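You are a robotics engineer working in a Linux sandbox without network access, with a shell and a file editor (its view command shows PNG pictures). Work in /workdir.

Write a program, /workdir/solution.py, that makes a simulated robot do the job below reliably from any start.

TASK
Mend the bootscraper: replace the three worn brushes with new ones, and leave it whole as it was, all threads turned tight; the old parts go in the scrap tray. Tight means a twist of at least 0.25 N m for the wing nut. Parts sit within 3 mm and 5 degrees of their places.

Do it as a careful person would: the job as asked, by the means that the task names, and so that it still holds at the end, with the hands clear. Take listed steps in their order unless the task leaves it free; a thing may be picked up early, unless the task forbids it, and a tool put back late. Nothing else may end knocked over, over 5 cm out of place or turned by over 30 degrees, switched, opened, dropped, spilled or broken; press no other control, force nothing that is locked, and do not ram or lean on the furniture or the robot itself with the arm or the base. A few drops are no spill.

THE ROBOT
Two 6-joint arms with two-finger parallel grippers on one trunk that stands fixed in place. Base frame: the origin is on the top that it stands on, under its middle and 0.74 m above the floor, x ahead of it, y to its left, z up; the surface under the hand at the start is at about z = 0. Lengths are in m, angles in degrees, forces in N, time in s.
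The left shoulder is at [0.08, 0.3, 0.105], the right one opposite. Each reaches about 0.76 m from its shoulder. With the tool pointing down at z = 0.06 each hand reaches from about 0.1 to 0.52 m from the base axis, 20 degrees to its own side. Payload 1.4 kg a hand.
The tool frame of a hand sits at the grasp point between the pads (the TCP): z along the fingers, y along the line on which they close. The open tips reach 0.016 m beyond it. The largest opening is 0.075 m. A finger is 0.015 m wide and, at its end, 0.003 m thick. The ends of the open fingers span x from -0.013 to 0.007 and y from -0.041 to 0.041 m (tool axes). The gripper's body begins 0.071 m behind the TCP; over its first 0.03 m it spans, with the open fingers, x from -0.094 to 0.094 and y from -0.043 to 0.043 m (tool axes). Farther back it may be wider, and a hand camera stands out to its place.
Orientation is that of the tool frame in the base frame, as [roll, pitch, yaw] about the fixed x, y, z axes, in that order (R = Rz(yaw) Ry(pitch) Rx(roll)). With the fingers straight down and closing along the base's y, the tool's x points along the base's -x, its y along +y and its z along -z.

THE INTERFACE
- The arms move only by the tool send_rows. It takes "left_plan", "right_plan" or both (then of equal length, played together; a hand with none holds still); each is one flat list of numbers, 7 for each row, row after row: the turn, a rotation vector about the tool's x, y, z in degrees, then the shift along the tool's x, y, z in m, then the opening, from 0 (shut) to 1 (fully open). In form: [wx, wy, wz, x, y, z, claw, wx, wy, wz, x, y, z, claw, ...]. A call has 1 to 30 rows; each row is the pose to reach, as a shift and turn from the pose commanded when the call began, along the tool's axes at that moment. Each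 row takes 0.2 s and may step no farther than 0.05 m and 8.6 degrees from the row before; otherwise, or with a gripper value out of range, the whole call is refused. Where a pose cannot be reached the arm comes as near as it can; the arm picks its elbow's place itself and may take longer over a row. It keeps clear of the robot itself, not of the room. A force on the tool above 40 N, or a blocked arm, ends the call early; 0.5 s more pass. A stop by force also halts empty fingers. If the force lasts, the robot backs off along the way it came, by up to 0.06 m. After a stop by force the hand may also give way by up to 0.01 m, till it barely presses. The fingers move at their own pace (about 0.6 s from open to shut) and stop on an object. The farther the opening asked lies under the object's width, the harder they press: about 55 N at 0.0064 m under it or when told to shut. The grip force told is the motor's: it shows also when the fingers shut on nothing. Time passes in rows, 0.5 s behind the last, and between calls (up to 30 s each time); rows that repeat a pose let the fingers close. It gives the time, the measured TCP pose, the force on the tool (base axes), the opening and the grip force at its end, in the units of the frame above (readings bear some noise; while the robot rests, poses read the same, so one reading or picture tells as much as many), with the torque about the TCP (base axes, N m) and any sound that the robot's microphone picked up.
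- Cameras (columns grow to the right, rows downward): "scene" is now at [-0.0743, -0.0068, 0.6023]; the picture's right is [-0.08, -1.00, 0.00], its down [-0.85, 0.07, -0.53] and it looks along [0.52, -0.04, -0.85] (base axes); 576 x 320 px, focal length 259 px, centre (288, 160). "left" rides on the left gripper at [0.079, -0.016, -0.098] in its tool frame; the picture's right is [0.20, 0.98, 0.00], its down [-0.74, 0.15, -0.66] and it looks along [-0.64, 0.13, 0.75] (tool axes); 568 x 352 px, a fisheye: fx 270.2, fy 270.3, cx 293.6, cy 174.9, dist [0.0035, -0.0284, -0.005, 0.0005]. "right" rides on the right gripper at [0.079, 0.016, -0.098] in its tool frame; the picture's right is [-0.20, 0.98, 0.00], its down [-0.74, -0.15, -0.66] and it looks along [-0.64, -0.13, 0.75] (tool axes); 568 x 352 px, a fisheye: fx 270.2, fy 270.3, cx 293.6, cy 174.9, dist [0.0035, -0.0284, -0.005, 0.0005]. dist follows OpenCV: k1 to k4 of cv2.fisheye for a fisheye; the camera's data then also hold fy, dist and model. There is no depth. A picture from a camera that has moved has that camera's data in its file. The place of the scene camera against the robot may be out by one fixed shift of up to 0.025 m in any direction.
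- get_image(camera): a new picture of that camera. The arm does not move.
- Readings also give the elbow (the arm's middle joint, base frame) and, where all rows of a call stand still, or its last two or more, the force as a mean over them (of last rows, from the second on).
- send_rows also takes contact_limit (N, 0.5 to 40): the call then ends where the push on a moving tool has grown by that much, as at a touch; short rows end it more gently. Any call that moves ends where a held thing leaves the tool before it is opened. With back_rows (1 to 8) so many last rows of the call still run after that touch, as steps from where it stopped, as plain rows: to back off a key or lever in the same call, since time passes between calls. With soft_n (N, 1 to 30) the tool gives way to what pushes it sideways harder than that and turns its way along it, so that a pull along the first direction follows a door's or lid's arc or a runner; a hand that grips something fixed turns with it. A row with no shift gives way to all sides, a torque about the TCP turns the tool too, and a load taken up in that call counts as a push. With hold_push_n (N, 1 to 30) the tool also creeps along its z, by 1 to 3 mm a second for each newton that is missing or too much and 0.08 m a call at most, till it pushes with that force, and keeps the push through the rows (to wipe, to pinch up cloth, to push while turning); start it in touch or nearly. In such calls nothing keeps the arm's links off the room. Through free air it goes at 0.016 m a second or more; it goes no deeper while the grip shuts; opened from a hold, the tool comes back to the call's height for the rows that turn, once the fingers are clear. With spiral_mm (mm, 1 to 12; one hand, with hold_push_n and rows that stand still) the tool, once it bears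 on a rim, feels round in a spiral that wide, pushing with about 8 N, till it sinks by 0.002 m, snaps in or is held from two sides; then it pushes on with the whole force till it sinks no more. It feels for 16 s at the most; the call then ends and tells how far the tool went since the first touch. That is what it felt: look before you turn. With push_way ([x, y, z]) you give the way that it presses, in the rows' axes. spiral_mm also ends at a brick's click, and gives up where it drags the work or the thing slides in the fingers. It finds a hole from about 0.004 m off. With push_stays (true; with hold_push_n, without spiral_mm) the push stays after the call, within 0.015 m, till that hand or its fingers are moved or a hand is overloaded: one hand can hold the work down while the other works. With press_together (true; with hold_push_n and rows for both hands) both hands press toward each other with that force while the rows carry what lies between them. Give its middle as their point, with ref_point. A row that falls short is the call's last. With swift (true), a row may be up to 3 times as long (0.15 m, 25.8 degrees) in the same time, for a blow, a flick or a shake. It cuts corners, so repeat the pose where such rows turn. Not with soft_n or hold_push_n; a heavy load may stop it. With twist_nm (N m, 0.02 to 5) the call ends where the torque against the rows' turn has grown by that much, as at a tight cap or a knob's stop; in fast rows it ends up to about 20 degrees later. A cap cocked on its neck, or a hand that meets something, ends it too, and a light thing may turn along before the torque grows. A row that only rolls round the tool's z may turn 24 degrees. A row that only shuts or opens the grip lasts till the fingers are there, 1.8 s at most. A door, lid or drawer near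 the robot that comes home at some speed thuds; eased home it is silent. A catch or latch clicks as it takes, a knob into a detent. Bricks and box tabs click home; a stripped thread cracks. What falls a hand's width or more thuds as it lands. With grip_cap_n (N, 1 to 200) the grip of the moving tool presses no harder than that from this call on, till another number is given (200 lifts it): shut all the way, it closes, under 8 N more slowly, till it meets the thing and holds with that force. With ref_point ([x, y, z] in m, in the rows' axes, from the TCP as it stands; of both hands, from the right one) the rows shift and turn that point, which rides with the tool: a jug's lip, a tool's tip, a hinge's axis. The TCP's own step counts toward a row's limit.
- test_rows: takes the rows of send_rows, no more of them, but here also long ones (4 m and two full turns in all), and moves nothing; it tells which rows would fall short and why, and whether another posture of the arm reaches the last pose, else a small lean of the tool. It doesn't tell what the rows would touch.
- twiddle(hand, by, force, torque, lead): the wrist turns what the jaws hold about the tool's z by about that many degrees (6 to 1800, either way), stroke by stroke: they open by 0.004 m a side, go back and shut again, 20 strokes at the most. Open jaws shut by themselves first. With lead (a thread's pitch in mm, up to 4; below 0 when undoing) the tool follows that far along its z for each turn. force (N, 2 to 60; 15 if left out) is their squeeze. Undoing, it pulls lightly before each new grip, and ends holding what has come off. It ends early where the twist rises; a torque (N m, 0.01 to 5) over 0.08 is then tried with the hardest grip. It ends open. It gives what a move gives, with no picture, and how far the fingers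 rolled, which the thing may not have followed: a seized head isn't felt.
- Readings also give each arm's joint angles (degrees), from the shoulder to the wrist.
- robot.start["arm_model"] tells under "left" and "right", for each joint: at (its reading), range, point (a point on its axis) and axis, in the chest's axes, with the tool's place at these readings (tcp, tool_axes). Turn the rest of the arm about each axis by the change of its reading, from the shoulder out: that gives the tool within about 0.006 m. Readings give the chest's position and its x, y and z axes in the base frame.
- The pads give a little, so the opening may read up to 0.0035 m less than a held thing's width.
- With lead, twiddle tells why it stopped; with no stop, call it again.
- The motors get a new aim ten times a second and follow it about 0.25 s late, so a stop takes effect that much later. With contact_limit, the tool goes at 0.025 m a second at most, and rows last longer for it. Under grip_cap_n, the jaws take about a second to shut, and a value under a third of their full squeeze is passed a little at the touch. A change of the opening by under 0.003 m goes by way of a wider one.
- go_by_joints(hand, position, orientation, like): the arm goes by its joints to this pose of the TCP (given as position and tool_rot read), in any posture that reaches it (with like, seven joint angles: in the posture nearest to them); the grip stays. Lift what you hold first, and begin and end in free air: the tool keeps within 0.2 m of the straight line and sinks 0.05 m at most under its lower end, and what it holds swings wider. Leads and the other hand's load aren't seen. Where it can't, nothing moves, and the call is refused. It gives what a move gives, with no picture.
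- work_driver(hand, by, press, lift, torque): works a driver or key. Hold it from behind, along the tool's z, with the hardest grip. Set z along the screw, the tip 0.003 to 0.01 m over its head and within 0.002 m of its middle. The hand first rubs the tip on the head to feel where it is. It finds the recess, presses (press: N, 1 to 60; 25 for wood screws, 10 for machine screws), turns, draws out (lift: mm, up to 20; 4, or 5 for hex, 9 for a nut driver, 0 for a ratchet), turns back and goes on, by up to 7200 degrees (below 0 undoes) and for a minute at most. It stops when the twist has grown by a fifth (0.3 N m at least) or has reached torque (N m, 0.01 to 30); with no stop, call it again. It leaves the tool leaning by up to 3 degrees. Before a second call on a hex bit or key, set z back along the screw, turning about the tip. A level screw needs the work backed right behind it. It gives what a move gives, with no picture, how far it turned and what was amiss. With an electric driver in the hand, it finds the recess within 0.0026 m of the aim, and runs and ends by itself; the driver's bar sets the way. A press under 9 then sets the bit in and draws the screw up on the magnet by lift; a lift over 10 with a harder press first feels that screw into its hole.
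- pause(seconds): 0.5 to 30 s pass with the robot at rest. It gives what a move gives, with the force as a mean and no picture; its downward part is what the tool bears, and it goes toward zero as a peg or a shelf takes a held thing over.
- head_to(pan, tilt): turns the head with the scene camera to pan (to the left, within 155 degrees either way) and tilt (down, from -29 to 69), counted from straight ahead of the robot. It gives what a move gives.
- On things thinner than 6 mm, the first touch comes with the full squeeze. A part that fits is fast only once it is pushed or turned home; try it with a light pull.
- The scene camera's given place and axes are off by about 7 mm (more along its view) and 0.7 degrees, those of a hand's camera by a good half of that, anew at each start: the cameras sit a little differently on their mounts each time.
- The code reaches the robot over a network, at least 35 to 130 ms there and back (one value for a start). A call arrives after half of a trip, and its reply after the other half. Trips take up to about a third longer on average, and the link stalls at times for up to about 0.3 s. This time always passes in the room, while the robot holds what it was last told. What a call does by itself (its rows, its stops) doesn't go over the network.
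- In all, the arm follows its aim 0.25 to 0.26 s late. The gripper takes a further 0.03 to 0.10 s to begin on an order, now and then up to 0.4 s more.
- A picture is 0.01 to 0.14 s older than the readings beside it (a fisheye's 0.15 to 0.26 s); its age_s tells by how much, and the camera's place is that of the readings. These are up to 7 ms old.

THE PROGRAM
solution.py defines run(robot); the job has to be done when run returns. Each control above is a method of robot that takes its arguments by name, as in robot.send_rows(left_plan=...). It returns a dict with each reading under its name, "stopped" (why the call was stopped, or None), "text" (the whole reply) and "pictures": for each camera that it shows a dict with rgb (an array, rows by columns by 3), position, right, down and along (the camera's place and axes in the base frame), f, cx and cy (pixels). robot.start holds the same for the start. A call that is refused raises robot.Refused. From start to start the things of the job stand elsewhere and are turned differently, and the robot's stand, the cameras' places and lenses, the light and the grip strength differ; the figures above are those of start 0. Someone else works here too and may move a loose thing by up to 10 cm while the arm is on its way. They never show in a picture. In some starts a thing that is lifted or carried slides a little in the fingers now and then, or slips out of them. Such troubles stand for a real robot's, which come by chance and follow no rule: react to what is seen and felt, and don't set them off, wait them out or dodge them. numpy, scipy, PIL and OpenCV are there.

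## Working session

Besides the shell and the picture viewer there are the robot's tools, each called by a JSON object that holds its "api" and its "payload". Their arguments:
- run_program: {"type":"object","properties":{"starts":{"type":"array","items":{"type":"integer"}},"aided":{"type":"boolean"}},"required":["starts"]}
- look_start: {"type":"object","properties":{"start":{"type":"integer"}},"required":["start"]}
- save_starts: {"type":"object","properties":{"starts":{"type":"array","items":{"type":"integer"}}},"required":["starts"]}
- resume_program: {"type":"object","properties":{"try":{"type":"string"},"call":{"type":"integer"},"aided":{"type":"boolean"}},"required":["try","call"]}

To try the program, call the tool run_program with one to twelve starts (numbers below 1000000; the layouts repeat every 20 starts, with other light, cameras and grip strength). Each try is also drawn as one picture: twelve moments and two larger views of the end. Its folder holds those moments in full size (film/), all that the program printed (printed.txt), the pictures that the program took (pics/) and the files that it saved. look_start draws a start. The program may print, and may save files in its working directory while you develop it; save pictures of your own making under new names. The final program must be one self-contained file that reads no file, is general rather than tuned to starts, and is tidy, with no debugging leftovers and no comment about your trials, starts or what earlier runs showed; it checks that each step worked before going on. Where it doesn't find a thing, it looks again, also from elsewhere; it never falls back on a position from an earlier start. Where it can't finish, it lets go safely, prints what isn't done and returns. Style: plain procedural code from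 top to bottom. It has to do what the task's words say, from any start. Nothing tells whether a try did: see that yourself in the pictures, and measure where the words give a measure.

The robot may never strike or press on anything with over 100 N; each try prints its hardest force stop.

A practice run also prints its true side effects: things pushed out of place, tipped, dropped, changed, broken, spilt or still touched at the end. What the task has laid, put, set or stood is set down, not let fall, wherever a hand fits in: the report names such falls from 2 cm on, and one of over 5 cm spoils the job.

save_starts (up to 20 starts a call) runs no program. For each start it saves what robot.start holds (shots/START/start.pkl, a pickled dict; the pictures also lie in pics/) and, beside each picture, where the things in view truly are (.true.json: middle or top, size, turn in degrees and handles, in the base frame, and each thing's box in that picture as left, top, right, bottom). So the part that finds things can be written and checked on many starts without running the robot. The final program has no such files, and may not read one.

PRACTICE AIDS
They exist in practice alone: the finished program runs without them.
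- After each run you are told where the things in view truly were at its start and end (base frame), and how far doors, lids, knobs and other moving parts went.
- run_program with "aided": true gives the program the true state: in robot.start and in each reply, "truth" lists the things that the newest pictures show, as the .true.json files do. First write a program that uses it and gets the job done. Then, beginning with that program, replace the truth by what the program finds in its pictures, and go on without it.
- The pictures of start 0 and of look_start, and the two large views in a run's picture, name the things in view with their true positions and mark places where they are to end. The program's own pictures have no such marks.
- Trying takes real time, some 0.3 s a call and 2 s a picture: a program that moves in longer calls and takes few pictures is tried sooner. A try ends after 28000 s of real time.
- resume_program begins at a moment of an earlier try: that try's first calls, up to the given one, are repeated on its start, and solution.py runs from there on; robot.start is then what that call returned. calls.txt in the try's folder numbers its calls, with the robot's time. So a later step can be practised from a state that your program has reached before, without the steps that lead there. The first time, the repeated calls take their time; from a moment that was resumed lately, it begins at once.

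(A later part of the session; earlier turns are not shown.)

```bash
cd /workdir/dev; cat e_move.py
```

```text
# ---------------------------------------------------------------- moving

def update(reply):
    """Take in a reply. The play of a joint that has moved is unknown again."""
    for arm in S["arms"].values():
        before = arm["q"]
        take_readings(arm, reply)
        kept = np.exp(-np.abs(arm["q"] - before) / 2)
        i = arm["index"][PLAY]
        S["x"][i] *= kept
        S["P"][i, :] *= kept[:, None]
        S["P"][:, i] *= kept
        S["P"][i, i] += (1 - kept ** 2) * PLAY_SD ** 2
    return reply


def holds(arm, width, play=0.004):
    return abs(arm["gap"] - width) < play and arm["squeeze"] > 5


def lose_track(name):
    """Note that a part is no longer held or seated, but lies somewhere near where it was."""
    thing = S["things"][name]
    if thing["host"] in SIDE:
        S["arms"][thing["host"]]["load"] = None
    put(name, place(name), 0.003, 3)
    thing["lost"] = True


def check_load(arm):
    """Raise Trouble if the load has left the fingers, or hangs in them otherwise than it was taken."""
    thing = arm["load"]
    if thing and not holds(arm, arm["held gap"], 0.0025):
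        update(S["robot"].pause(seconds=1))
        if arm["gap"] < 0.002 or arm["squeeze"] < 5:
            lose_track(thing["name"])
            raise Trouble("the %s slipped out of the fingers" % thing["name"])
        if not holds(arm, arm["held gap"], 0.0025):
            arm["held gap"] = arm["gap"]
            thing.update(askew=thing["askew"] or thing["kind"] != "worn brush", seat=thing["seat"] @ shift(z=-thing["width"] / 3))
            raise Trouble("the %s has shifted in the fingers" % thing["name"])


def plan_for(arm, aims):
    """Joint aims as rows, with rotation vectors that run on past half a turn."""
    plan, turned = [], np.zeros(3)
    for aim in aims:
        row = unnudge(inv(arm["sent"]) @ forward(arm, aim)[0])
        turned = row[3:] * (1 - 2 * np.pi / norm(row[3:])) if norm(row[3:] - turned) > np.pi else row[3:]
        plan += [*np.degrees(turned), *row[:3], np.clip(arm["opening"] / OPEN, 0, 1)]
    return {arm["name"] + "_plan": [float(v) for v in plan]}


def settle(arm):
    """Make the pose where the arm is its commanded pose."""
    position, orientation, angles = arm["told"]
    try:
        update(S["robot"].go_by_joints(hand=arm["name"], position=position, orientation=orientation, like=angles))
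    except S["robot"].Refused:
        log("REFUSED")  #D
        return
    arm["aim"] = inverse(arm, pose_from(position, orientation), arm["motors"])[0]
    arm.update(sent=forward(arm, arm["aim"])[0], jolted=False)


def send(arm, aims, opening=None, **options):
    """Send joint aims as rows. Returns why the arm was stopped, or None."""
    arm.update(opening=arm["opening"] if opening is None else opening, home=False)
    rows, last, scale = [], arm["aim"], 3 if options.get("swift") else 1
    for aim in aims:
        distance, degrees = apart(forward(arm, last)[0], forward(arm, aim)[0])
        rows += list(np.linspace(last, aim, int(max(distance / 0.047, degrees / 8.3) / scale) + 2)[1:])
        last = aim
    for first in range(0, len(rows), 30):
        try:
            reply = update(S["robot"].send_rows(**plan_for(arm, rows[first:first + 30]), **options))
        except S["robot"].Refused as refusal:
            raise Trouble("a move was refused: %s" % refusal)
        arm["aim"] = rows[first:first + 30][-1]
        arm["sent"] = forward(arm, arm["aim"])[0]
        note_move(arm, reply, options)  #D
        stopped = reply["stopped"] or next((key for key in reply if "out of reach" in key), None)
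        if stopped:
            arm.update(aim=arm["motors"], sent=arm["read"], jolted=True)
        if stopped and not reply["stopped"]:
            settle(arm)
        check_load(arm)
        if stopped:
            return stopped
    return None


def strain(arm, q, press=0.0):
    """How far the motors must be aimed past q to bear the hand and its load, and to press down with this force."""
    T, J = forward(arm, q)
    lift = np.array([0, 0, arm["load"]["weight"] if arm["load"] else 0])
    lever = T[:3, :3] @ arm["load"]["seat"][:3, 3] if arm["load"] else np.zeros(3)
    return J.T @ np.r_[lift - [0, 0, press], np.cross(lever, lift)] / STIFFNESS - sag(arm, q)


def follow_joints(arm, path, opening=None, press=0.0, **options):
    """Follow joint readings, one a row, aiming ahead of friction and load."""
    q, aims = arm["q"], []
    lead = arm["aim"] - q - strain(arm, q)
    for goal in path:
        lag = FRICTION + BACKLASH + DRAG * (reach(arm, forward(arm, goal)[0]) - 0.2)
        lead = np.clip(lead + 8 * (goal - q), -lag, lag)
        aims.append(np.clip(goal + lead + strain(arm, goal, press), *(arm["range"] + [0.2, -0.2]).T))
        q = goal
    return send(arm, aims, opening, **options)


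def leaned(arm, T, margin=2.0, near=None):
    """The joint readings for T, with the tool leaned away from the shoulder, or else towards it, till T is reached."""
    out = rad(bearing(arm, T @ shift(z=-0.18)))
    for way in 1, -1:
        angle = 0.0
        while angle < 55:
            tilt = rot(way * rad(angle) * np.array([np.sin(out), -np.cos(out), 0]))
            q, left = joints_for(arm, pose(tilt @ T[:3, :3], T[:3, 3]), near)
            if left >= margin:
                return q
            angle += np.clip((margin - left) / 1.5, 0.1, 5)
    raise Trouble("the %s hand cannot reach %s" % (arm["name"], T[:3, 3].round(2)))


def joint_path(arm, poses, margin):
    path = [arm["q"]]
    for T in poses:
        path.append(leaned(arm, T, margin, path[-1]))
    return path[1:]


def follow(arm, poses, opening=None, **options):
    """Follow true tool poses, one a row."""
    return follow_joints(arm, joint_path(arm, poses, 0.8), opening, **options)


def line(A, B, step):
    """Poses in a straight line from just after A to B."""
    distance, degrees = apart(A, B)
    return [blend(A, B, t) for t in np.linspace(0, 1, int(max(distance, degrees / 240) / step) + 2)[1:]]


def go(arm, *goals, step=0.02, **options):
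    """Go straight from pose to pose."""
    stopped = follow(arm, [T for A, B in zip((tool(arm), *goals), goals) for T in line(A, B, step)], **options)
    log("    off", (1000 * (tool(arm) - goals[-1])[:3, 3]).round(1), np.degrees(rotvec(tool(arm)[:3, :3] @ goals[-1][:3, :3].T)).round(1))  #D
    return stopped


def grip(arm, opening, force=200):
    return send(arm, [arm["aim"]], opening, grip_cap_n=force)


def ease(arm, poses):
    """The degrees left to the nearest limit in any of these poses."""
    return min(min(margin, 105 - abs(q[5])) for q, margin in (joints_for(arm, T) for T in poses))


def within_reach(arm, poses):
    return all(ease(arm, [T]) > 2 for T in poses)


def allowed(arm, poses):
    """Whether the robot's own check lets the arm pass through these poses."""
    make_way(arm)
    stops = [arm["aim"], *(leaned(arm, T) for T in poses)]
    path = [q for a, b in zip(stops, stops[1:]) for q in np.linspace(a, b, 7)[1:]]
    text = S["robot"].test_rows(**plan_for(arm, path))["text"]
    log("  TEST", (1000 * poses[-1][:3, 3]).round(), text[:300])  #D
    return "every row is in reach" in text


# ---------------------------------------------------------------- keeping clear

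BODY = np.r_[cloud([box((-0.094, 0.094), (-0.043, 0.043), (-0.11, -0.071), DARK)], 0.018),
             cloud([box((-0.085, 0), (-0.04, 0.04), (-0.2, -0.135), DARK)], 0.04)]
ROBOT = [box((-0.1, 0.05), (-0.05, 0.05), (0, 0.7), UNKNOWN), box((-1, -0.04), (-1, 1), (0, 0.005), UNKNOWN)] + [
    part for y in (-0.3, 0.3) for part in (box((0.02, 0.1), (y - 0.105, y + 0.105), (0, 0.02), UNKNOWN),
                                           box((0, 0.115), (y - 0.055, y + 0.055), (0, 0.16), UNKNOWN))]
LEAFLET = [box((0.135, 0.4), (-0.31, 0.31), (0, 0.5), UNKNOWN)]
TABLE_TOP = [(np.eye(4), [box((-1, 1), (-1, 1), (-1, 0), TABLE)])]
MAP_CELL, MAP_SIZE = 0.004, 500


def hand_points(opening, end=0.01):
    """Points all over the hand, up to this far beyond the TCP."""
    fingers = np.concatenate([finger_points(hull, opening, side) for hull in FINGER_HULLS for side in (-1, 1)])
    return np.r_[BODY, np.unique(fingers[fingers[:, 2] < end].round(4), axis=0)]


def bulk(arm, opening):
    """Points all over the hand and what it holds."""
    held = [apply(arm["load"]["seat"], cloud(arm["load"]["boxes"]))] if arm["load"] else []
    return np.concatenate([hand_points(opening), *held])


def obstacles():
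    """The robot's own stand, what lies beyond the table's ends, and the things at rest: poses with boxes."""
    beyond = [box((-1, 1), (end, 3 * end), (0, 1), UNKNOWN) for end in S["ends"].values()]
    return [(np.eye(4), ROBOT + beyond)] + [(place(name), S["things"][name]["boxes"]) for name in resting()]


def spread(poses, points):
    """These points at each of these poses."""
    poses = np.array(poses)
    return points @ poses[:, :3, :3].transpose(0, 2, 1) + poses[:, None, :3, 3]


def clearance(poses, points, reserved=()):
    """For each pose, how near these points come to an obstacle."""
    points, room = spread(poses, points), np.full(len(poses), 0.1)
    for T, boxes in [*reserved, *obstacles()]:
        x, y, z = np.moveaxis(apply(inv(T), points), -1, 0)
        for low, high, _, _ in boxes:
            gaps = [np.abs(v - (a + b) / 2) - (b - a) / 2 for v, a, b in zip((x, y, z), low, high)]
            room = np.minimum(room, np.maximum(np.maximum(gaps[0], gaps[1]), gaps[2]).min(1))
    return room


def intrusion(poses, points):
    """For each pose, how far these points reach into the space behind the bootscraper, where its leaflet leans."""
    if "base" not in S["things"]:
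        return np.zeros(len(poses))
    x, y, z = np.moveaxis(spread(inv(place("base")) @ poses, points), -1, 0)
    return np.maximum(np.minimum(x - 0.125 - 0.7 * z, 0.31 - np.abs(y)).max(1), 0)


def cells(points):
    return np.clip(points[..., :2] / MAP_CELL + MAP_SIZE / 2 + 0.5, 0, MAP_SIZE - 1).astype(np.int32)


def other_arm(arm):
    return S["arms"]["left" if arm["name"] == "right" else "right"]


def relief():
    """A map of the heights of the obstacles."""
    heights = np.zeros((MAP_SIZE, MAP_SIZE), np.float32)
    solids = [apply(T, cloud([b], 9)) for T, boxes in obstacles() for b in boxes]
    for corners in sorted(solids, key=lambda corners: corners[:, 2].max()):
        cv2.fillConvexPoly(heights, cv2.convexHull(cells(corners)), corners[:, 2].max())
    return heights


def skyline():
    """A map of the heights at which a hand and its load pass safely over the table."""
    return cv2.dilate(relief(), cv2.getStructuringElement(cv2.MORPH_ELLIPSE, (7, 7))) + 0.022


def lack_of_height(sky, poses, points):
    """For each pose, by how much it would have to rise for these points to be above the skyline."""
    points = spread(poses, points)
    x, y = np.moveaxis(cells(points), -1, 0)
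    return (sky[y, x] - points[..., 2]).max(1)


def yaw_of(arm, T):
    """The tool's yaw, counted the way round that the wrist takes."""
    return bearing(arm, T) + wrap(heading(T @ turn(y=180)) - bearing(arm, T))


def route(arm, A, B, via, share, sky, points):
    """Poses from above A to above B, as low as is safe, with this share of the turn done at via. Returns cost, poses."""
    yaws, knots = [yaw_of(arm, A), yaw_of(arm, B)], np.array([[*A[:2, 3], 0], [*via, share], [*B[:2, 3], 1]])
    first, last = (turn(z=-yaw)[:3, :3] @ T[:3, :3] for yaw, T in zip(yaws, (A, B)))
    tilt, steps = rotvec(first.T @ last), [knots[:1]]
    for a, b in zip(knots, knots[1:]):
        degrees = (b - a)[2] * np.hypot(yaws[1] - yaws[0], np.degrees(norm(tilt)))
        steps.append(np.linspace(a, b, 2 * int(max(norm((b - a)[:2]) / 0.034, degrees / 7.5) + 0.99) + 1)[1:])
    x, y, t = np.concatenate(steps).T
    yaw, poses = np.interp(t, [0, 1], yaws), np.tile(np.eye(4), (len(t), 1, 1))
    poses[:, :3, :3] = (Rotation.from_rotvec(np.outer(rad(yaw), [0, 0, 1])).as_matrix() @ first
                        @ Rotation.from_rotvec(np.outer(t, tilt)).as_matrix())
    poses[:, 0, 3], poses[:, 1, 3] = x, y
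    need = np.pad(lack_of_height(sky, poses, points), 1)
    need, poses, yaw = np.max([need[:-2], need[1:-1], need[2:]], 0)[::2], poses[::2], yaw[::2]
    z = np.clip(need, 0 if arm["load"] else np.clip(min(A[2, 3], B[2, 3]), 0.1, 0.15), 0.22)
    z[0], z[-1] = max(z[0], A[2, 3]), max(z[-1], B[2, 3])
    poses[:, 2, 3] = z = (z - 0.025 * np.abs(np.subtract.outer(range(len(z)), range(len(z))))).max(1)
    out = poses[:, :2, 3] - arm["points"][0][:2]
    far, wrist = norm(out, axis=1), np.abs(yaw - np.degrees(np.arctan2(out[:, 1], out[:, 0])))
    stretch = far + 1.25 * np.maximum(z, 0.06) - 0.34 * (out * poses[:, :2, 2]).sum(1) / far - 0.52
    crowding = 0.2 - norm(poses[:, :2, 3] - other_arm(arm)["read"][:2, 3], axis=1)
    faults = need - z, 0.17 - far, (wrist - 102) / 500, stretch / 4, crowding, intrusion(poses, points)
    heights = np.r_[z, np.arange(z[0], A[2, 3], -0.03), np.arange(z[-1], B[2, 3], -0.03)]
    return (0.04 + heights ** 2 * (16 if arm["load"] else 1)).sum() + 30 * np.maximum(faults, 0).sum(), list(poses)


def way_to(arm, T, opening=None):
    """Joint readings along the cheapest of many routes through free air to T, or None."""
    A, sky, points = tool(arm), skyline(), bulk(arm, max(opening or 0, arm["gap"]))
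    routes, best = [(0, [A])], (np.inf, None)
    if norm((T - A)[:2, 3]) > 0.025 or apart(A, T)[1] > 15:
        vias = [(A + T)[:2, 3] / 2 + (x, y) for x in ticks(0.19, 0.06) for y in ticks(0.19, 0.06)] + [A[:2, 3], T[:2, 3]]
        routes = sorted((route(arm, A, T, via, share, sky, points) for via in vias for share in (0, 0.5, 1)),
                        key=lambda choice: choice[0])
    for cost, poses in routes[:25]:
        if cost < best[0]:
            rise = line(A, poses[0], 0.03) if poses[0][2, 3] > A[2, 3] + 0.003 else []
            try:
                path = joint_path(arm, rise + poses[1:] + line(poses[-1], T, 0.03), 2)
            except Trouble:
                continue
            true = np.array([tool(arm, q=q) for q in path])
            cruise = slice(len(rise), len(rise) + len(poses) - 2)
            lack = np.maximum(lack_of_height(sky, true, points), 0)[cruise]
            if cost + 30 * lack.sum() < best[0] and (lack.sum() < 0.02 or clearance(true, points)[cruise].min() > 0):
                best = cost + 30 * lack.sum(), path
                info = "top %.0f lack %.0f rows %d" % (1000 * true[:, 2, 3].max(), 1000 * max(lack, default=0), len(path))  #D
    if best[1]: log(" travel cost %.2f" % best[0], info)  #D
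    return best[1]


def travel(arm, T, opening=None):
    if arm["jolted"]:
        settle(arm)
    path = way_to(arm, T, opening)
    if not path:
        raise Trouble("the %s arm finds no way to %s" % (arm["name"], T[:3, 3].round(2)))
    path = [arm["q"], *path]
    stopped = follow_joints(arm, path[1:], opening)
    if stopped or apart(tool(arm), T)[0] > 0.015:
        got = norm(path - arm["q"], axis=1).argmin()
        follow_joints(arm, path[max(got - 4, 0):max(got, 1) if stopped else -1][::-1])
        raise Trouble("the %s arm was held up on its way" % arm["name"])


def go_home(arm):
    if not arm["home"]:
        T = shift(0.2, arm["side"] * np.clip(abs(S["ends"][arm["name"]]) - 0.15, 0.3, 0.44), 0.15)
        travel(arm, T @ down(yaw=bearing(arm, T)))
        arm["home"] = True


def make_way(arm):
    go_home(other_arm(arm))
```

```bash
cd /workdir/dev; cat f_find.py f_search.py
```

```text
# ---------------------------------------------------------------- finding things

def spots(pics, kind, centre, radius, z=0.0, marks=None):
    """Poses at which the pictures show a thing of this kind, best first."""
    if not kind["marks"]:
        found = [hit for pic in pics if pic["arm"] for hit in spot_nut(pic, centre, min(radius, 0.15), z, 0.35)]
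    else:
        found = spot(pics, marks or kind["marks"], kind["period"], centre, radius, z, kind.get("least", 0.3))
    log("  spots", [("%.2f" % score, (1000 * T[:3, 3]).round(), round(heading(T))) for score, T in found[:5]])  #D
    return [T for _, T in found if 0 < T[0, 3] < 0.75 and S["ends"]["right"] - 0.1 < T[1, 3] < S["ends"]["left"] + 0.1]


def can_look(arm, T, sky, points):
    """Whether these points of the hand and its load have room at T."""
    return 0.15 < reach(arm, T) < 0.55 and lack_of_height(sky, [T], points)[0] < 0.005 and not intrusion([T], points)[0]


def views(centre):
    """Ever more pictures of the table: from the head, then from the hands, beginning near this point."""
    for arm in S["arms"].values():
        go_home(arm)
    yield scene_photo()
    posts = [(arm, shift(*arm["points"][0][:2]) @ turn(z=yaw) @ down(distance, 0, 0.15)) for arm in S["arms"].values()
             for distance, step in ((0.2, 45), (0.33, 30)) for yaw in range(-90, 91, step)]
    visited = []
    for arm, T in sorted(posts, key=lambda post: norm(post[1][:2, 3] - centre)):
        if (all(apart(T, other)[0] > 0.1 for other in visited) and can_look(arm, T, skyline(), bulk(arm, OPEN))
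                and allowed(arm, [T])):
            visited.append(T)
            travel(arm, T)
            yield photo(arm)


def respot(pic, name, radius):
    """Search a picture for a standing thing within this radius of where it was."""
    thing, was, least = S["things"][name], place(name), 0.55 if pic["arm"] else 0.35
    twins = [place(other) for other in resting() if other != name and S["things"][other]["kind"] == thing["kind"]]
    for T in spots([pic], thing, was[:2, 3], radius, was[2, 3], assembly(name, "marks")):
        if all(apart(T, twin)[0] > apart(T, was)[0] for twin in twins):
            before, turned = (S["x"].copy(), S["P"].copy()), heading(was) - heading(T)
            put(name, T @ turn(z=turned - wrap(turned, thing["period"])), 0.1, 30)
            sd = 0.01 if thing["marks"] else 0.0005
            confirm(*sighting(pic, name), np.array([sd, sd, 1, 1, 1, rad(4)]))
            if not thing["marks"] or see(pic, name, least) >= least or not thing["sharp"]:
                return True
            S["x"], S["P"] = before
    return False


def recognise(pic, name):
    """Whether the picture shows a thing: a part anywhere near, the base or the tray about where it was."""
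    thing = S["things"][name]
    if "width" in thing:
        return respot(pic, name, 0.05) or respot(pic, name, 0.2)
    least = max(0.65 - 0.1 * thing["misses"], 0.45)
    if see(pic, name, least) >= least:
        return True
    doubt(name, 0.006, 2)
    return see(pic, name, least + 0.1) >= least + 0.1


def vagueness(pic, goal):
    """How ill a picture taken from there would tell where goal lies on the base (m)."""
    seen = inv(eye(pic)) @ place("base")
    edges, normals, colours = features(pic, "base")[0](seen)
    edges, normals = edges[colours == BLUE], normals[colours == BLUE]
    prior_info = np.diag(np.r_[0.01, 0.01, 0.005, 0.015, 0.015, 0.04] ** -2.0)
    info = align(pic, seen, edges, normals, pixels(pic, apply(seen, edges)), seen, prior_info, 1)[1]
    lever = np.c_[np.eye(3), -cross_matrix(apply(inv(place("base")), goal[:3, 3]))]
    return np.sqrt(np.trace(lever @ inv(info) @ lever.T))


def lookouts(arm, name, goal, opening):
    """Poses near goal for looking at a thing, best first. A load is kept level and low."""
    sky, points, options, wide = skyline(), bulk(arm, opening), [], name == "base"
    pic = masked(arm, S["robot"].start["pictures"][arm["name"]], opening, arm["load"])
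    level = flat(goal @ turn(y=180)) @ shift(z=goal[2, 3])
    hand = inv(level) @ goal if arm["load"] else down(lean=-10)
    poses = [level @ shift(-back, aside, up) @ turn(z=yaw) @ hand for back in (0.04, 0.08, 0.12, 0.18, 0)[:4 + wide]
             for up in (0.08, 0.055, 0.04)[:3 if wide or arm["load"] else 1:1 + wide]
             for aside in (0, 0.07, -0.07, 0.14, -0.14)[:1 + 4 * wide] for yaw in (0, 30, -30)[:1 + 2 * wide]]
    costs = [apart(T, goal)[0] / 150 + apart(T, goal)[1] / 80000 + bool(arm["load"]) * (T - goal)[2, 3] / 40 for T in poses]
    for k in np.argsort(costs):
        if poses[k][2, 3] > 0.2 or len(options) > 2 and costs[k] + 0.001 > min(options)[0]:
            continue
        try:
            pic["q"] = leaned(arm, poses[k])
        except Trouble:
            continue
        T = tool(arm, q=pic["q"])
        if can_look(arm, T, sky, points):
            options.append((costs[k] + (vagueness(pic, goal) if wide else 0), len(options), T))
    log("  lookouts", len(options), [("%.1f" % (1000 * o[0]), (1000 * (inv(level) @ o[2])[:3, 3]).round(), round(heading(inv(level) @ o[2] @ turn(y=180)))) for o in sorted(options)[:2]])  #D
    return [T for _, _, T in sorted(options)]


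def find(arm, name, goal, opening=None):
    """Go and find a thing on which the hand is to work at goal. If it is not near its place, raise Trouble."""
    make_way(arm)
    thing, was = S["things"][name], place(name)
    options = lookouts(arm, name, goal, opening or arm["gap"]) if thing["marks"] else []
    options, looks = options[:12] + [shift(z=thing.get("hover", 0.08)) @ goal], 0
    for T in options:
        if looks < 2 and (T is options[-1] or allowed(arm, [T])):
            travel(arm, T, opening)
            looks += 1
            if recognise(photo(arm), name):
                break
    else:
        if "width" in thing:
            lose_track(name)
        elif any(respot(pic, name, 0.25) for pic in views(was[:2, 3])):
            thing["misses"] += 1
        else:
            raise Missing("the %s is nowhere to be seen" % name)
        raise Trouble("the %s was not at its place" % name)
    if "width" not in thing:
        thing["misses"] = 0
    distance, degrees = apart(was, place(name))
    if distance > 0.025 or degrees > (12 if thing["marks"] else 35):
        raise Trouble("the %s was not at its place" % name)


def check_place(arm, name):
    """Take a last look from close by, and raise Trouble if the thing is no longer where it was found.

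    The wider view counts for more, once it has shown twice over that the thing is there after all."""
    thing, pic, was = S["things"][name], photo(arm), place(name)
    if thing["sharp"]:
        there = see(pic, name, 0.7) > 0.4
    else:
        there = any(apart(T, was)[0] < 0.02 for T in spots([pic], thing, was[:2, 3], 0.03, was[2, 3]))
    thing["alarms"] = 0 if there else (thing["alarms"] + 1) % 3
    if thing["alarms"]:
        doubt(name, 0.005, 2)
        raise Trouble("the %s has been moved" % name)


def table_end(pics, side):
    """How far the bare table goes on beside a shoulder."""
    ys = side * np.arange(0.42, 0.8, 0.005)
    bare = np.max([overhead(pic, pic["maps"][GREY], np.arange(-0.02, 0.03, 0.005), ys, 0) for pic in pics], 0)
    return ys[np.argmax(np.r_[bare.mean(1)[:-1], 0] < 0.3)] - 0.015 * side


def survey():
    """Gauge the hand cameras, and find the bootscraper, the tray and the new brushes."""
    pics = [scene_photo(S["robot"].start["pictures"]["scene"])]
    update(S["robot"].head_to(pan=0, tilt=60))
    pics.append(scene_photo())
    S["ends"] = {name: table_end(pics, side) for name, side in SIDE.items()}
    log("ENDS", S["ends"])  #D
    for arm in S["arms"].values():
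        go(arm, shift(z=0.05) @ tool(arm), step=0.03)
        for x in 0.2, 0.24, 0.17:
            travel(arm, down(0.22, 0.3 * arm["side"], 0.16))
            go(arm, down(x, 0.3 * arm["side"], 0.11, 0, -15), step=0.03)
            if see_fingers(photo(arm)):
                break
        go_home(arm)
    sides = [mark for seat in SIDE_SEATS.values() for mark in moved(seat, SIDE_BRUSH["marks"][:1])]
    wanted = [(["base"], BASE, BASE["marks"] + sides), (["tray"], TRAY, None),
              (["new brush %d" % k for k in (1, 2, 3)], NEW_BRUSH, None)]
    for pic in views((0.35, 0.3)):
        pics.append(pic)
        for names, kind, marks in wanted:
            found = [] if names[0] in S["things"] else spots(pics, kind, (0.33, 0.05), 0.6, 0, marks)
            for name, T in zip(names, found if len(found) >= len(names) else []):
                enter(name, kind)
                put(name, T, 0.03, 4)
        if all(names[0] in S["things"] for names, _, _ in wanted):
            break
    else:
        raise Missing("the bootscraper, the tray or a new brush is nowhere to be seen")
    for k, seat in enumerate(SOLE_SEATS):
        enter("worn brush %d" % (k + 1), WORN_BRUSH, "base", seat)
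    for side in SIDE:
        enter(side + " side brush", SIDE_BRUSH, "base", SIDE_SEATS[side])
        enter(side + " wing nut", NUT, "base", NUT_SEATS[side])
    for name in hosted(None):
        respot(pics[2], name, 0.02)


# ---------------------------------------------------------------- searching for a part that fell

LOOKALIKES = {WOOD: (WOOD, WORN, UNKNOWN), BROWN: (WOOD, WORN, UNKNOWN), GREEN: (GREEN,), DARK: (DARK, WORN, UNKNOWN),
              STEEL: (DARK, UNKNOWN)}


def corners_of(thing):
    return np.concatenate([corners for corners, _ in thing["solids"]])


def size_of(thing):
    """The middle of a part, half its height and half its length."""
    low, high = corners_of(thing).min(0), corners_of(thing).max(0)
    return (low + high) / 2, (high - low)[2] / 2, high[0]


def skin(thing, count, random):
    """Points evenly spread over a part's surface: points, normals, colours."""
    hulls, samples = [ConvexHull(corners) for corners, _ in thing["solids"]], []
    for hull, (corners, colour) in zip(hulls, thing["solids"]):
        faces = corners[hull.simplices]
        areas = np.cumsum(norm(np.cross(faces[:, 1] - faces[:, 0], faces[:, 2] - faces[:, 0]), axis=1) / 2)
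        chosen = np.searchsorted(areas, np.arange(0, hull.area * 0.999, sum(h.area for h in hulls) / count))
        points = (random.dirichlet([1, 1, 1], len(chosen))[:, :, None] * faces[chosen]).sum(1)
        normals = hull.equations[chosen, :3]
        outside = np.all([(np.c_[points + 1e-4 * normals, np.ones(len(points))] @ h.equations.T).max(1) > 0 for h in hulls], 0)
        bore = (colour == STEEL) & (norm(points[:, :2], axis=1) < 0.0042)
        samples.append(np.c_[points, normals, np.full(len(points), colour)][outside & ~bore])
    points, normals, colours = np.split(np.concatenate(samples).astype(np.float32), [3, 6], 1)
    return points, normals, colours[:, 0].astype(int)


def evidence(pic, name, centre):
    """Add to a picture how far off the known things are, and where it shows the part's colours (1) or not (-1)."""
    height, width = pic["hidden"].shape
    uv = np.stack(np.meshgrid(np.arange(0.5, width, 2), np.arange(0.5, height, 2)), -1).reshape(-1, 2)
    scene = [(inv(eye(pic)) @ T, boxes) for T, boxes in [*obstacles(), (place("base"), LEAFLET)]]
    depth, expected = (v.reshape(height // 2, -1).repeat(2, 0).repeat(2, 1) for v in cast(scene, rays(pic, uv)))
    distance = norm(eye(pic)[:3, 3] - centre)
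    gains = np.zeros((UNKNOWN, height, width), np.float32)
    for _, colour in S["things"][name]["solids"]:
        shown, alike = pic["maps"][colour], np.isin(expected, LOOKALIKES[colour]).astype(np.uint8)
        if colour == STEEL:
            shown = cv2.morphologyEx(shown, cv2.MORPH_TOPHAT, np.ones([int(0.022 * pic["f"] / distance)] * 2))
            shown *= 1 - cv2.dilate(pic["maps"][BLUE], np.ones((7, 7)))
        gains[colour] = (shown * (2 - cv2.dilate(alike, np.ones((5, 5)))) - 1) * ~pic["hidden"]
    gains[:, [0, -1]] = gains[:, :, [0, -1]] = 0
    return dict(pic, camera=eye(pic), depth=depth, gains=gains, distance=distance)


def look_up(pic, X):
    """The rows and columns of points in the camera's frame, and whether nothing known hides them."""
    u, v = np.clip(pixels(pic, X.reshape(-1, 3)) + 0.5, 0, np.array(pic["depth"].shape[::-1]) - 1).astype(int).T
    v, u = v.reshape(X.shape[:-1]), u.reshape(X.shape[:-1])
    return v, u, pic["depth"][v, u] > norm(X, axis=-1) - 0.006


def hunches(pics, name, centre, radius):
    """Points on the table and the things where the pictures show most of a part's colours: values, points."""
    thing = S["things"][name]
    half, colours = size_of(thing)[1], [colour for _, colour in thing["solids"] if colour != DARK]
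    x, y = np.meshgrid(centre[0] + ticks(radius, half / 6), centre[1] + ticks(radius, half / 6))
    points = np.stack([x, y, 0 * x], -1)
    ground = relief()[tuple(np.moveaxis(cells(points), -1, 0)[::-1])]
    points[..., 2] = ground + half
    shown, count = 0, 0.3
    for pic in pics:
        v, u, seen = look_up(pic, apply(inv(pic["camera"]), points))
        gain = pic["gains"][colours].max(0)[v, u] * seen
        shown, count = shown + gain.clip(0, 1), count + np.abs(gain)
    values = cv2.GaussianBlur((shown / count) ** 2, (0, 0), 3)
    ok = (ground < 0.11) & (x > -0.04) & (x < 0.65)
    return values[ok], points[ok]


def rate(pics, poses, points, normals, colours):
    """For each pose of a part, how much of it the pictures show, less what they deny. Steel shows where it mirrors the sky."""
    total = 0
    for pic in pics:
        T = (inv(pic["camera"]) @ poses).astype(np.float32)
        X, outward = spread(T, points), normals @ T[:, :3, :3].transpose(0, 2, 1)
        distance = norm(X, axis=2)
        facing = np.maximum(-(X * outward).sum(2) / distance, 0)
        up = pic["camera"][2, :3].astype(np.float32)
        shows = (colours != STEEL) | (X @ up / distance + 2 * facing * (outward @ up) > 0)
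        v, u, seen = look_up(pic, X)
        total += (pic["gains"][colours, v, u] * seen * shows * facing * (pic["distance"] / distance) ** 2).mean(1)
    return 4 * total / len(pics) - 20 * np.maximum(-0.002 - spread(poses, points)[..., 2].min(1), 0)


def locate(pics, name, centre, radius):
    """The best rating that a part gets from these pictures, any way up, and its pose then."""
    thing, random = S["things"][name], np.random.default_rng(0)
    (middle, half, length), pics = size_of(thing), [evidence(pic, name, centre) for pic in pics]
    values, points = hunches(pics, name, centre, radius)
    count, odds = 6000, values ** 3 + 1e-12
    angles = np.c_[random.uniform(0, 360, count), random.normal(0, 10, count), random.uniform(0, 360, count)]
    poses = np.tile(np.eye(4), (count, 1, 1))
    poses[:, :3, :3] = Rotation.from_euler("xyz", angles, degrees=True).as_matrix()
    poses[:, :3, 3] = points[random.choice(len(points), count, p=odds / odds.sum())]
    poses = poses[np.argsort(-rate(pics, poses @ shift(*-middle), *skin(thing, 150, random)))]
    for kept, samples, scale in [(60, 200, 1)] * 4 + [(30, 300, 0.5)] * 4 + [(10, 800, 0.25)] * 4 + [(3, 2500, 0.1)] * 5:
        steps = random.normal(0, scale, (kept, 30, 6)) * [0.2 * length, half / 2, half / 2, 0.5, 0.5 * half / length, 0.5 * half / length]
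        steps *= random.random((kept, 30, 6)) < 0.5
        steps[:, :4] = np.outer([0, 1, 2, 3], [0, 0, 0, np.pi / 2, 0, 0])
        steps[:, 4:6] = [0, 0, 0, 0, np.pi, 0], [0, 0, 0, 0, 0, np.pi]
        tried = np.array([[T @ nudge(step) for step in row] for T, row in zip(poses, steps)])
        ratings = rate(pics, tried.reshape(-1, 4, 4) @ shift(*-middle), *skin(thing, samples, random)).reshape(kept, -1)
        poses = tried[range(kept), ratings.argmax(1)][np.argsort(-ratings.max(1))]
    return ratings.max(), poses[0] @ shift(*-middle)


def close_ups(centre, length):
    """Pictures from several sides of a part that lies at centre."""
    sky, points, pics = skyline(), hand_points(OPEN), []
    for arm in sorted(S["arms"].values(), key=lambda arm: reach(arm, shift(*centre))):
        for aside in (-50, 0, 50) if len(pics) < 2 else ():
            facing = shift(*centre) @ turn(z=bearing(arm, shift(*centre)) + aside)
            for lean in 5, 15, 25, 35, -10:
                T = facing @ turn(y=-lean) @ down(-0.3 * length, 0, 0.03 + length)
                T = shift(z=np.clip(lack_of_height(sky, [T], points)[0], 0, 0.1)) @ T
                if can_look(arm, T, sky, points) and within_reach(arm, [T]) and allowed(arm, [T]):
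                    travel(arm, T, OPEN)
                    pics.append(photo(arm))
                    see(pics[-1], "base", 0.7)
                    break
    return pics


def inspect(name, centre):
    """Look closely at a place, and again if the part shows off to one side. Returns its rating and pose."""
    (middle, _, length), found = size_of(S["things"][name]), (0.0, None)
    for _ in range(2):
        pics = close_ups(centre, length)
        found = locate(pics, name, centre, 0.08 + length) if pics else found
        log("  INSPECT", name, (1000 * centre).round(), len(pics), "rating %.2f" % found[0], *([(1000 * apply(found[1], middle)).round(), "yaw %.0f tilt %.0f" % (heading(found[1]), tilt_of(found[1]))] if pics else []))  #D
        if found[0] < 0.08 or norm(apply(found[1], middle) - centre) < 0.02 + length / 4:
            break
        centre = apply(found[1], middle)
    return found


def guesses(name):
    """Ever more places where a lost part may lie, beginning under the place where it last was."""
    middle, half, _ = size_of(S["things"][name])
    was = apply(place(name), middle)
    was[2] = min(relief()[tuple(cells(was)[::-1])], SIDE_TOP) + half
    tried = [was]
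    yield was
    for pic in views(was[:2]):
        values, points = hunches([evidence(pic, name, was)], name, was, 0.45)
        values /= 1 + (norm(points - was, axis=1) / 0.3) ** 2
        for least in 0.06, 0.2:
            values *= np.min([norm((points - other)[:, :2], axis=1) for other in tried], 0) > 0.05
            log("  hunch %.2f" % values.max(), (1000 * points[values.argmax()]).round())  #D
            if values.max() > least:
                tried.append(points[values.argmax()])
                yield tried[-1]


def seat_at(thing, T):
    """The seat on the base that a part found at T is in, or None."""
    middle = size_of(thing)[0]
    for seat in ways_round(thing, SEATS[thing["kind"]]):
        there = place("base") @ seat
        if (norm(apply(T, middle) - apply(there, middle)) < 0.01 and T[:3, 0] @ there[:3, 0] > 0.995
                and (tilt_of(T) < 25 or thing["kind"] == "worn brush")):
            return seat
    return None


def search(name):
    """Find a lost part, and note whether it is back in a seat, stands on the table or lies askew."""
    thing, rating, T = S["things"][name], 0.0, None
    for centre in guesses(name):
        rating, T = max((rating, T), inspect(name, centre), key=lambda found: found[0])
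        if rating > min(0.15 + 0.05 * thing["misses"], 0.35) or rating > 0.15 and seat_at(thing, T) is not None:
            break
    if rating < 0.12:
        raise Missing("the %s is nowhere to be seen" % name)
    if thing["kind"] == "worn brush":
        middle = shift(*size_of(thing)[0])
        T = min((T @ middle @ turn(x=roll) @ inv(middle) for roll in (0, 90, 180, 270)), key=tilt_of)
    if thing["kind"] == "nut" and abs(T[2, 0]) < 0.5 < abs(T[2, 1]):
        T = T @ turn(z=-np.degrees(np.arctan(T[2, 0] / T[2, 1])))
    middle, half, _ = size_of(thing)
    stands = abs(apply(T, middle)[2] - half) < 0.008 and tilt_of(T) < 25 and thing["misses"] < 3
    level = shift(*apply(T, middle)[:2]) @ turn(z=heading(T)) @ shift(*-middle[:2])
    put(name, level if stands else T, 0.002, 2)
    thing.update(lost=False, askew=not stands)
    if seat_at(thing, T) is not None:
        thing.update(host="base", seat=seat_at(thing, T), askew=False)
    log("  FOUND", name, "rating %.2f" % rating, "host", thing["host"], "askew", thing["askew"], "tilt %.0f" % tilt_of(T))  #D
    note_truth(name)  #D
```

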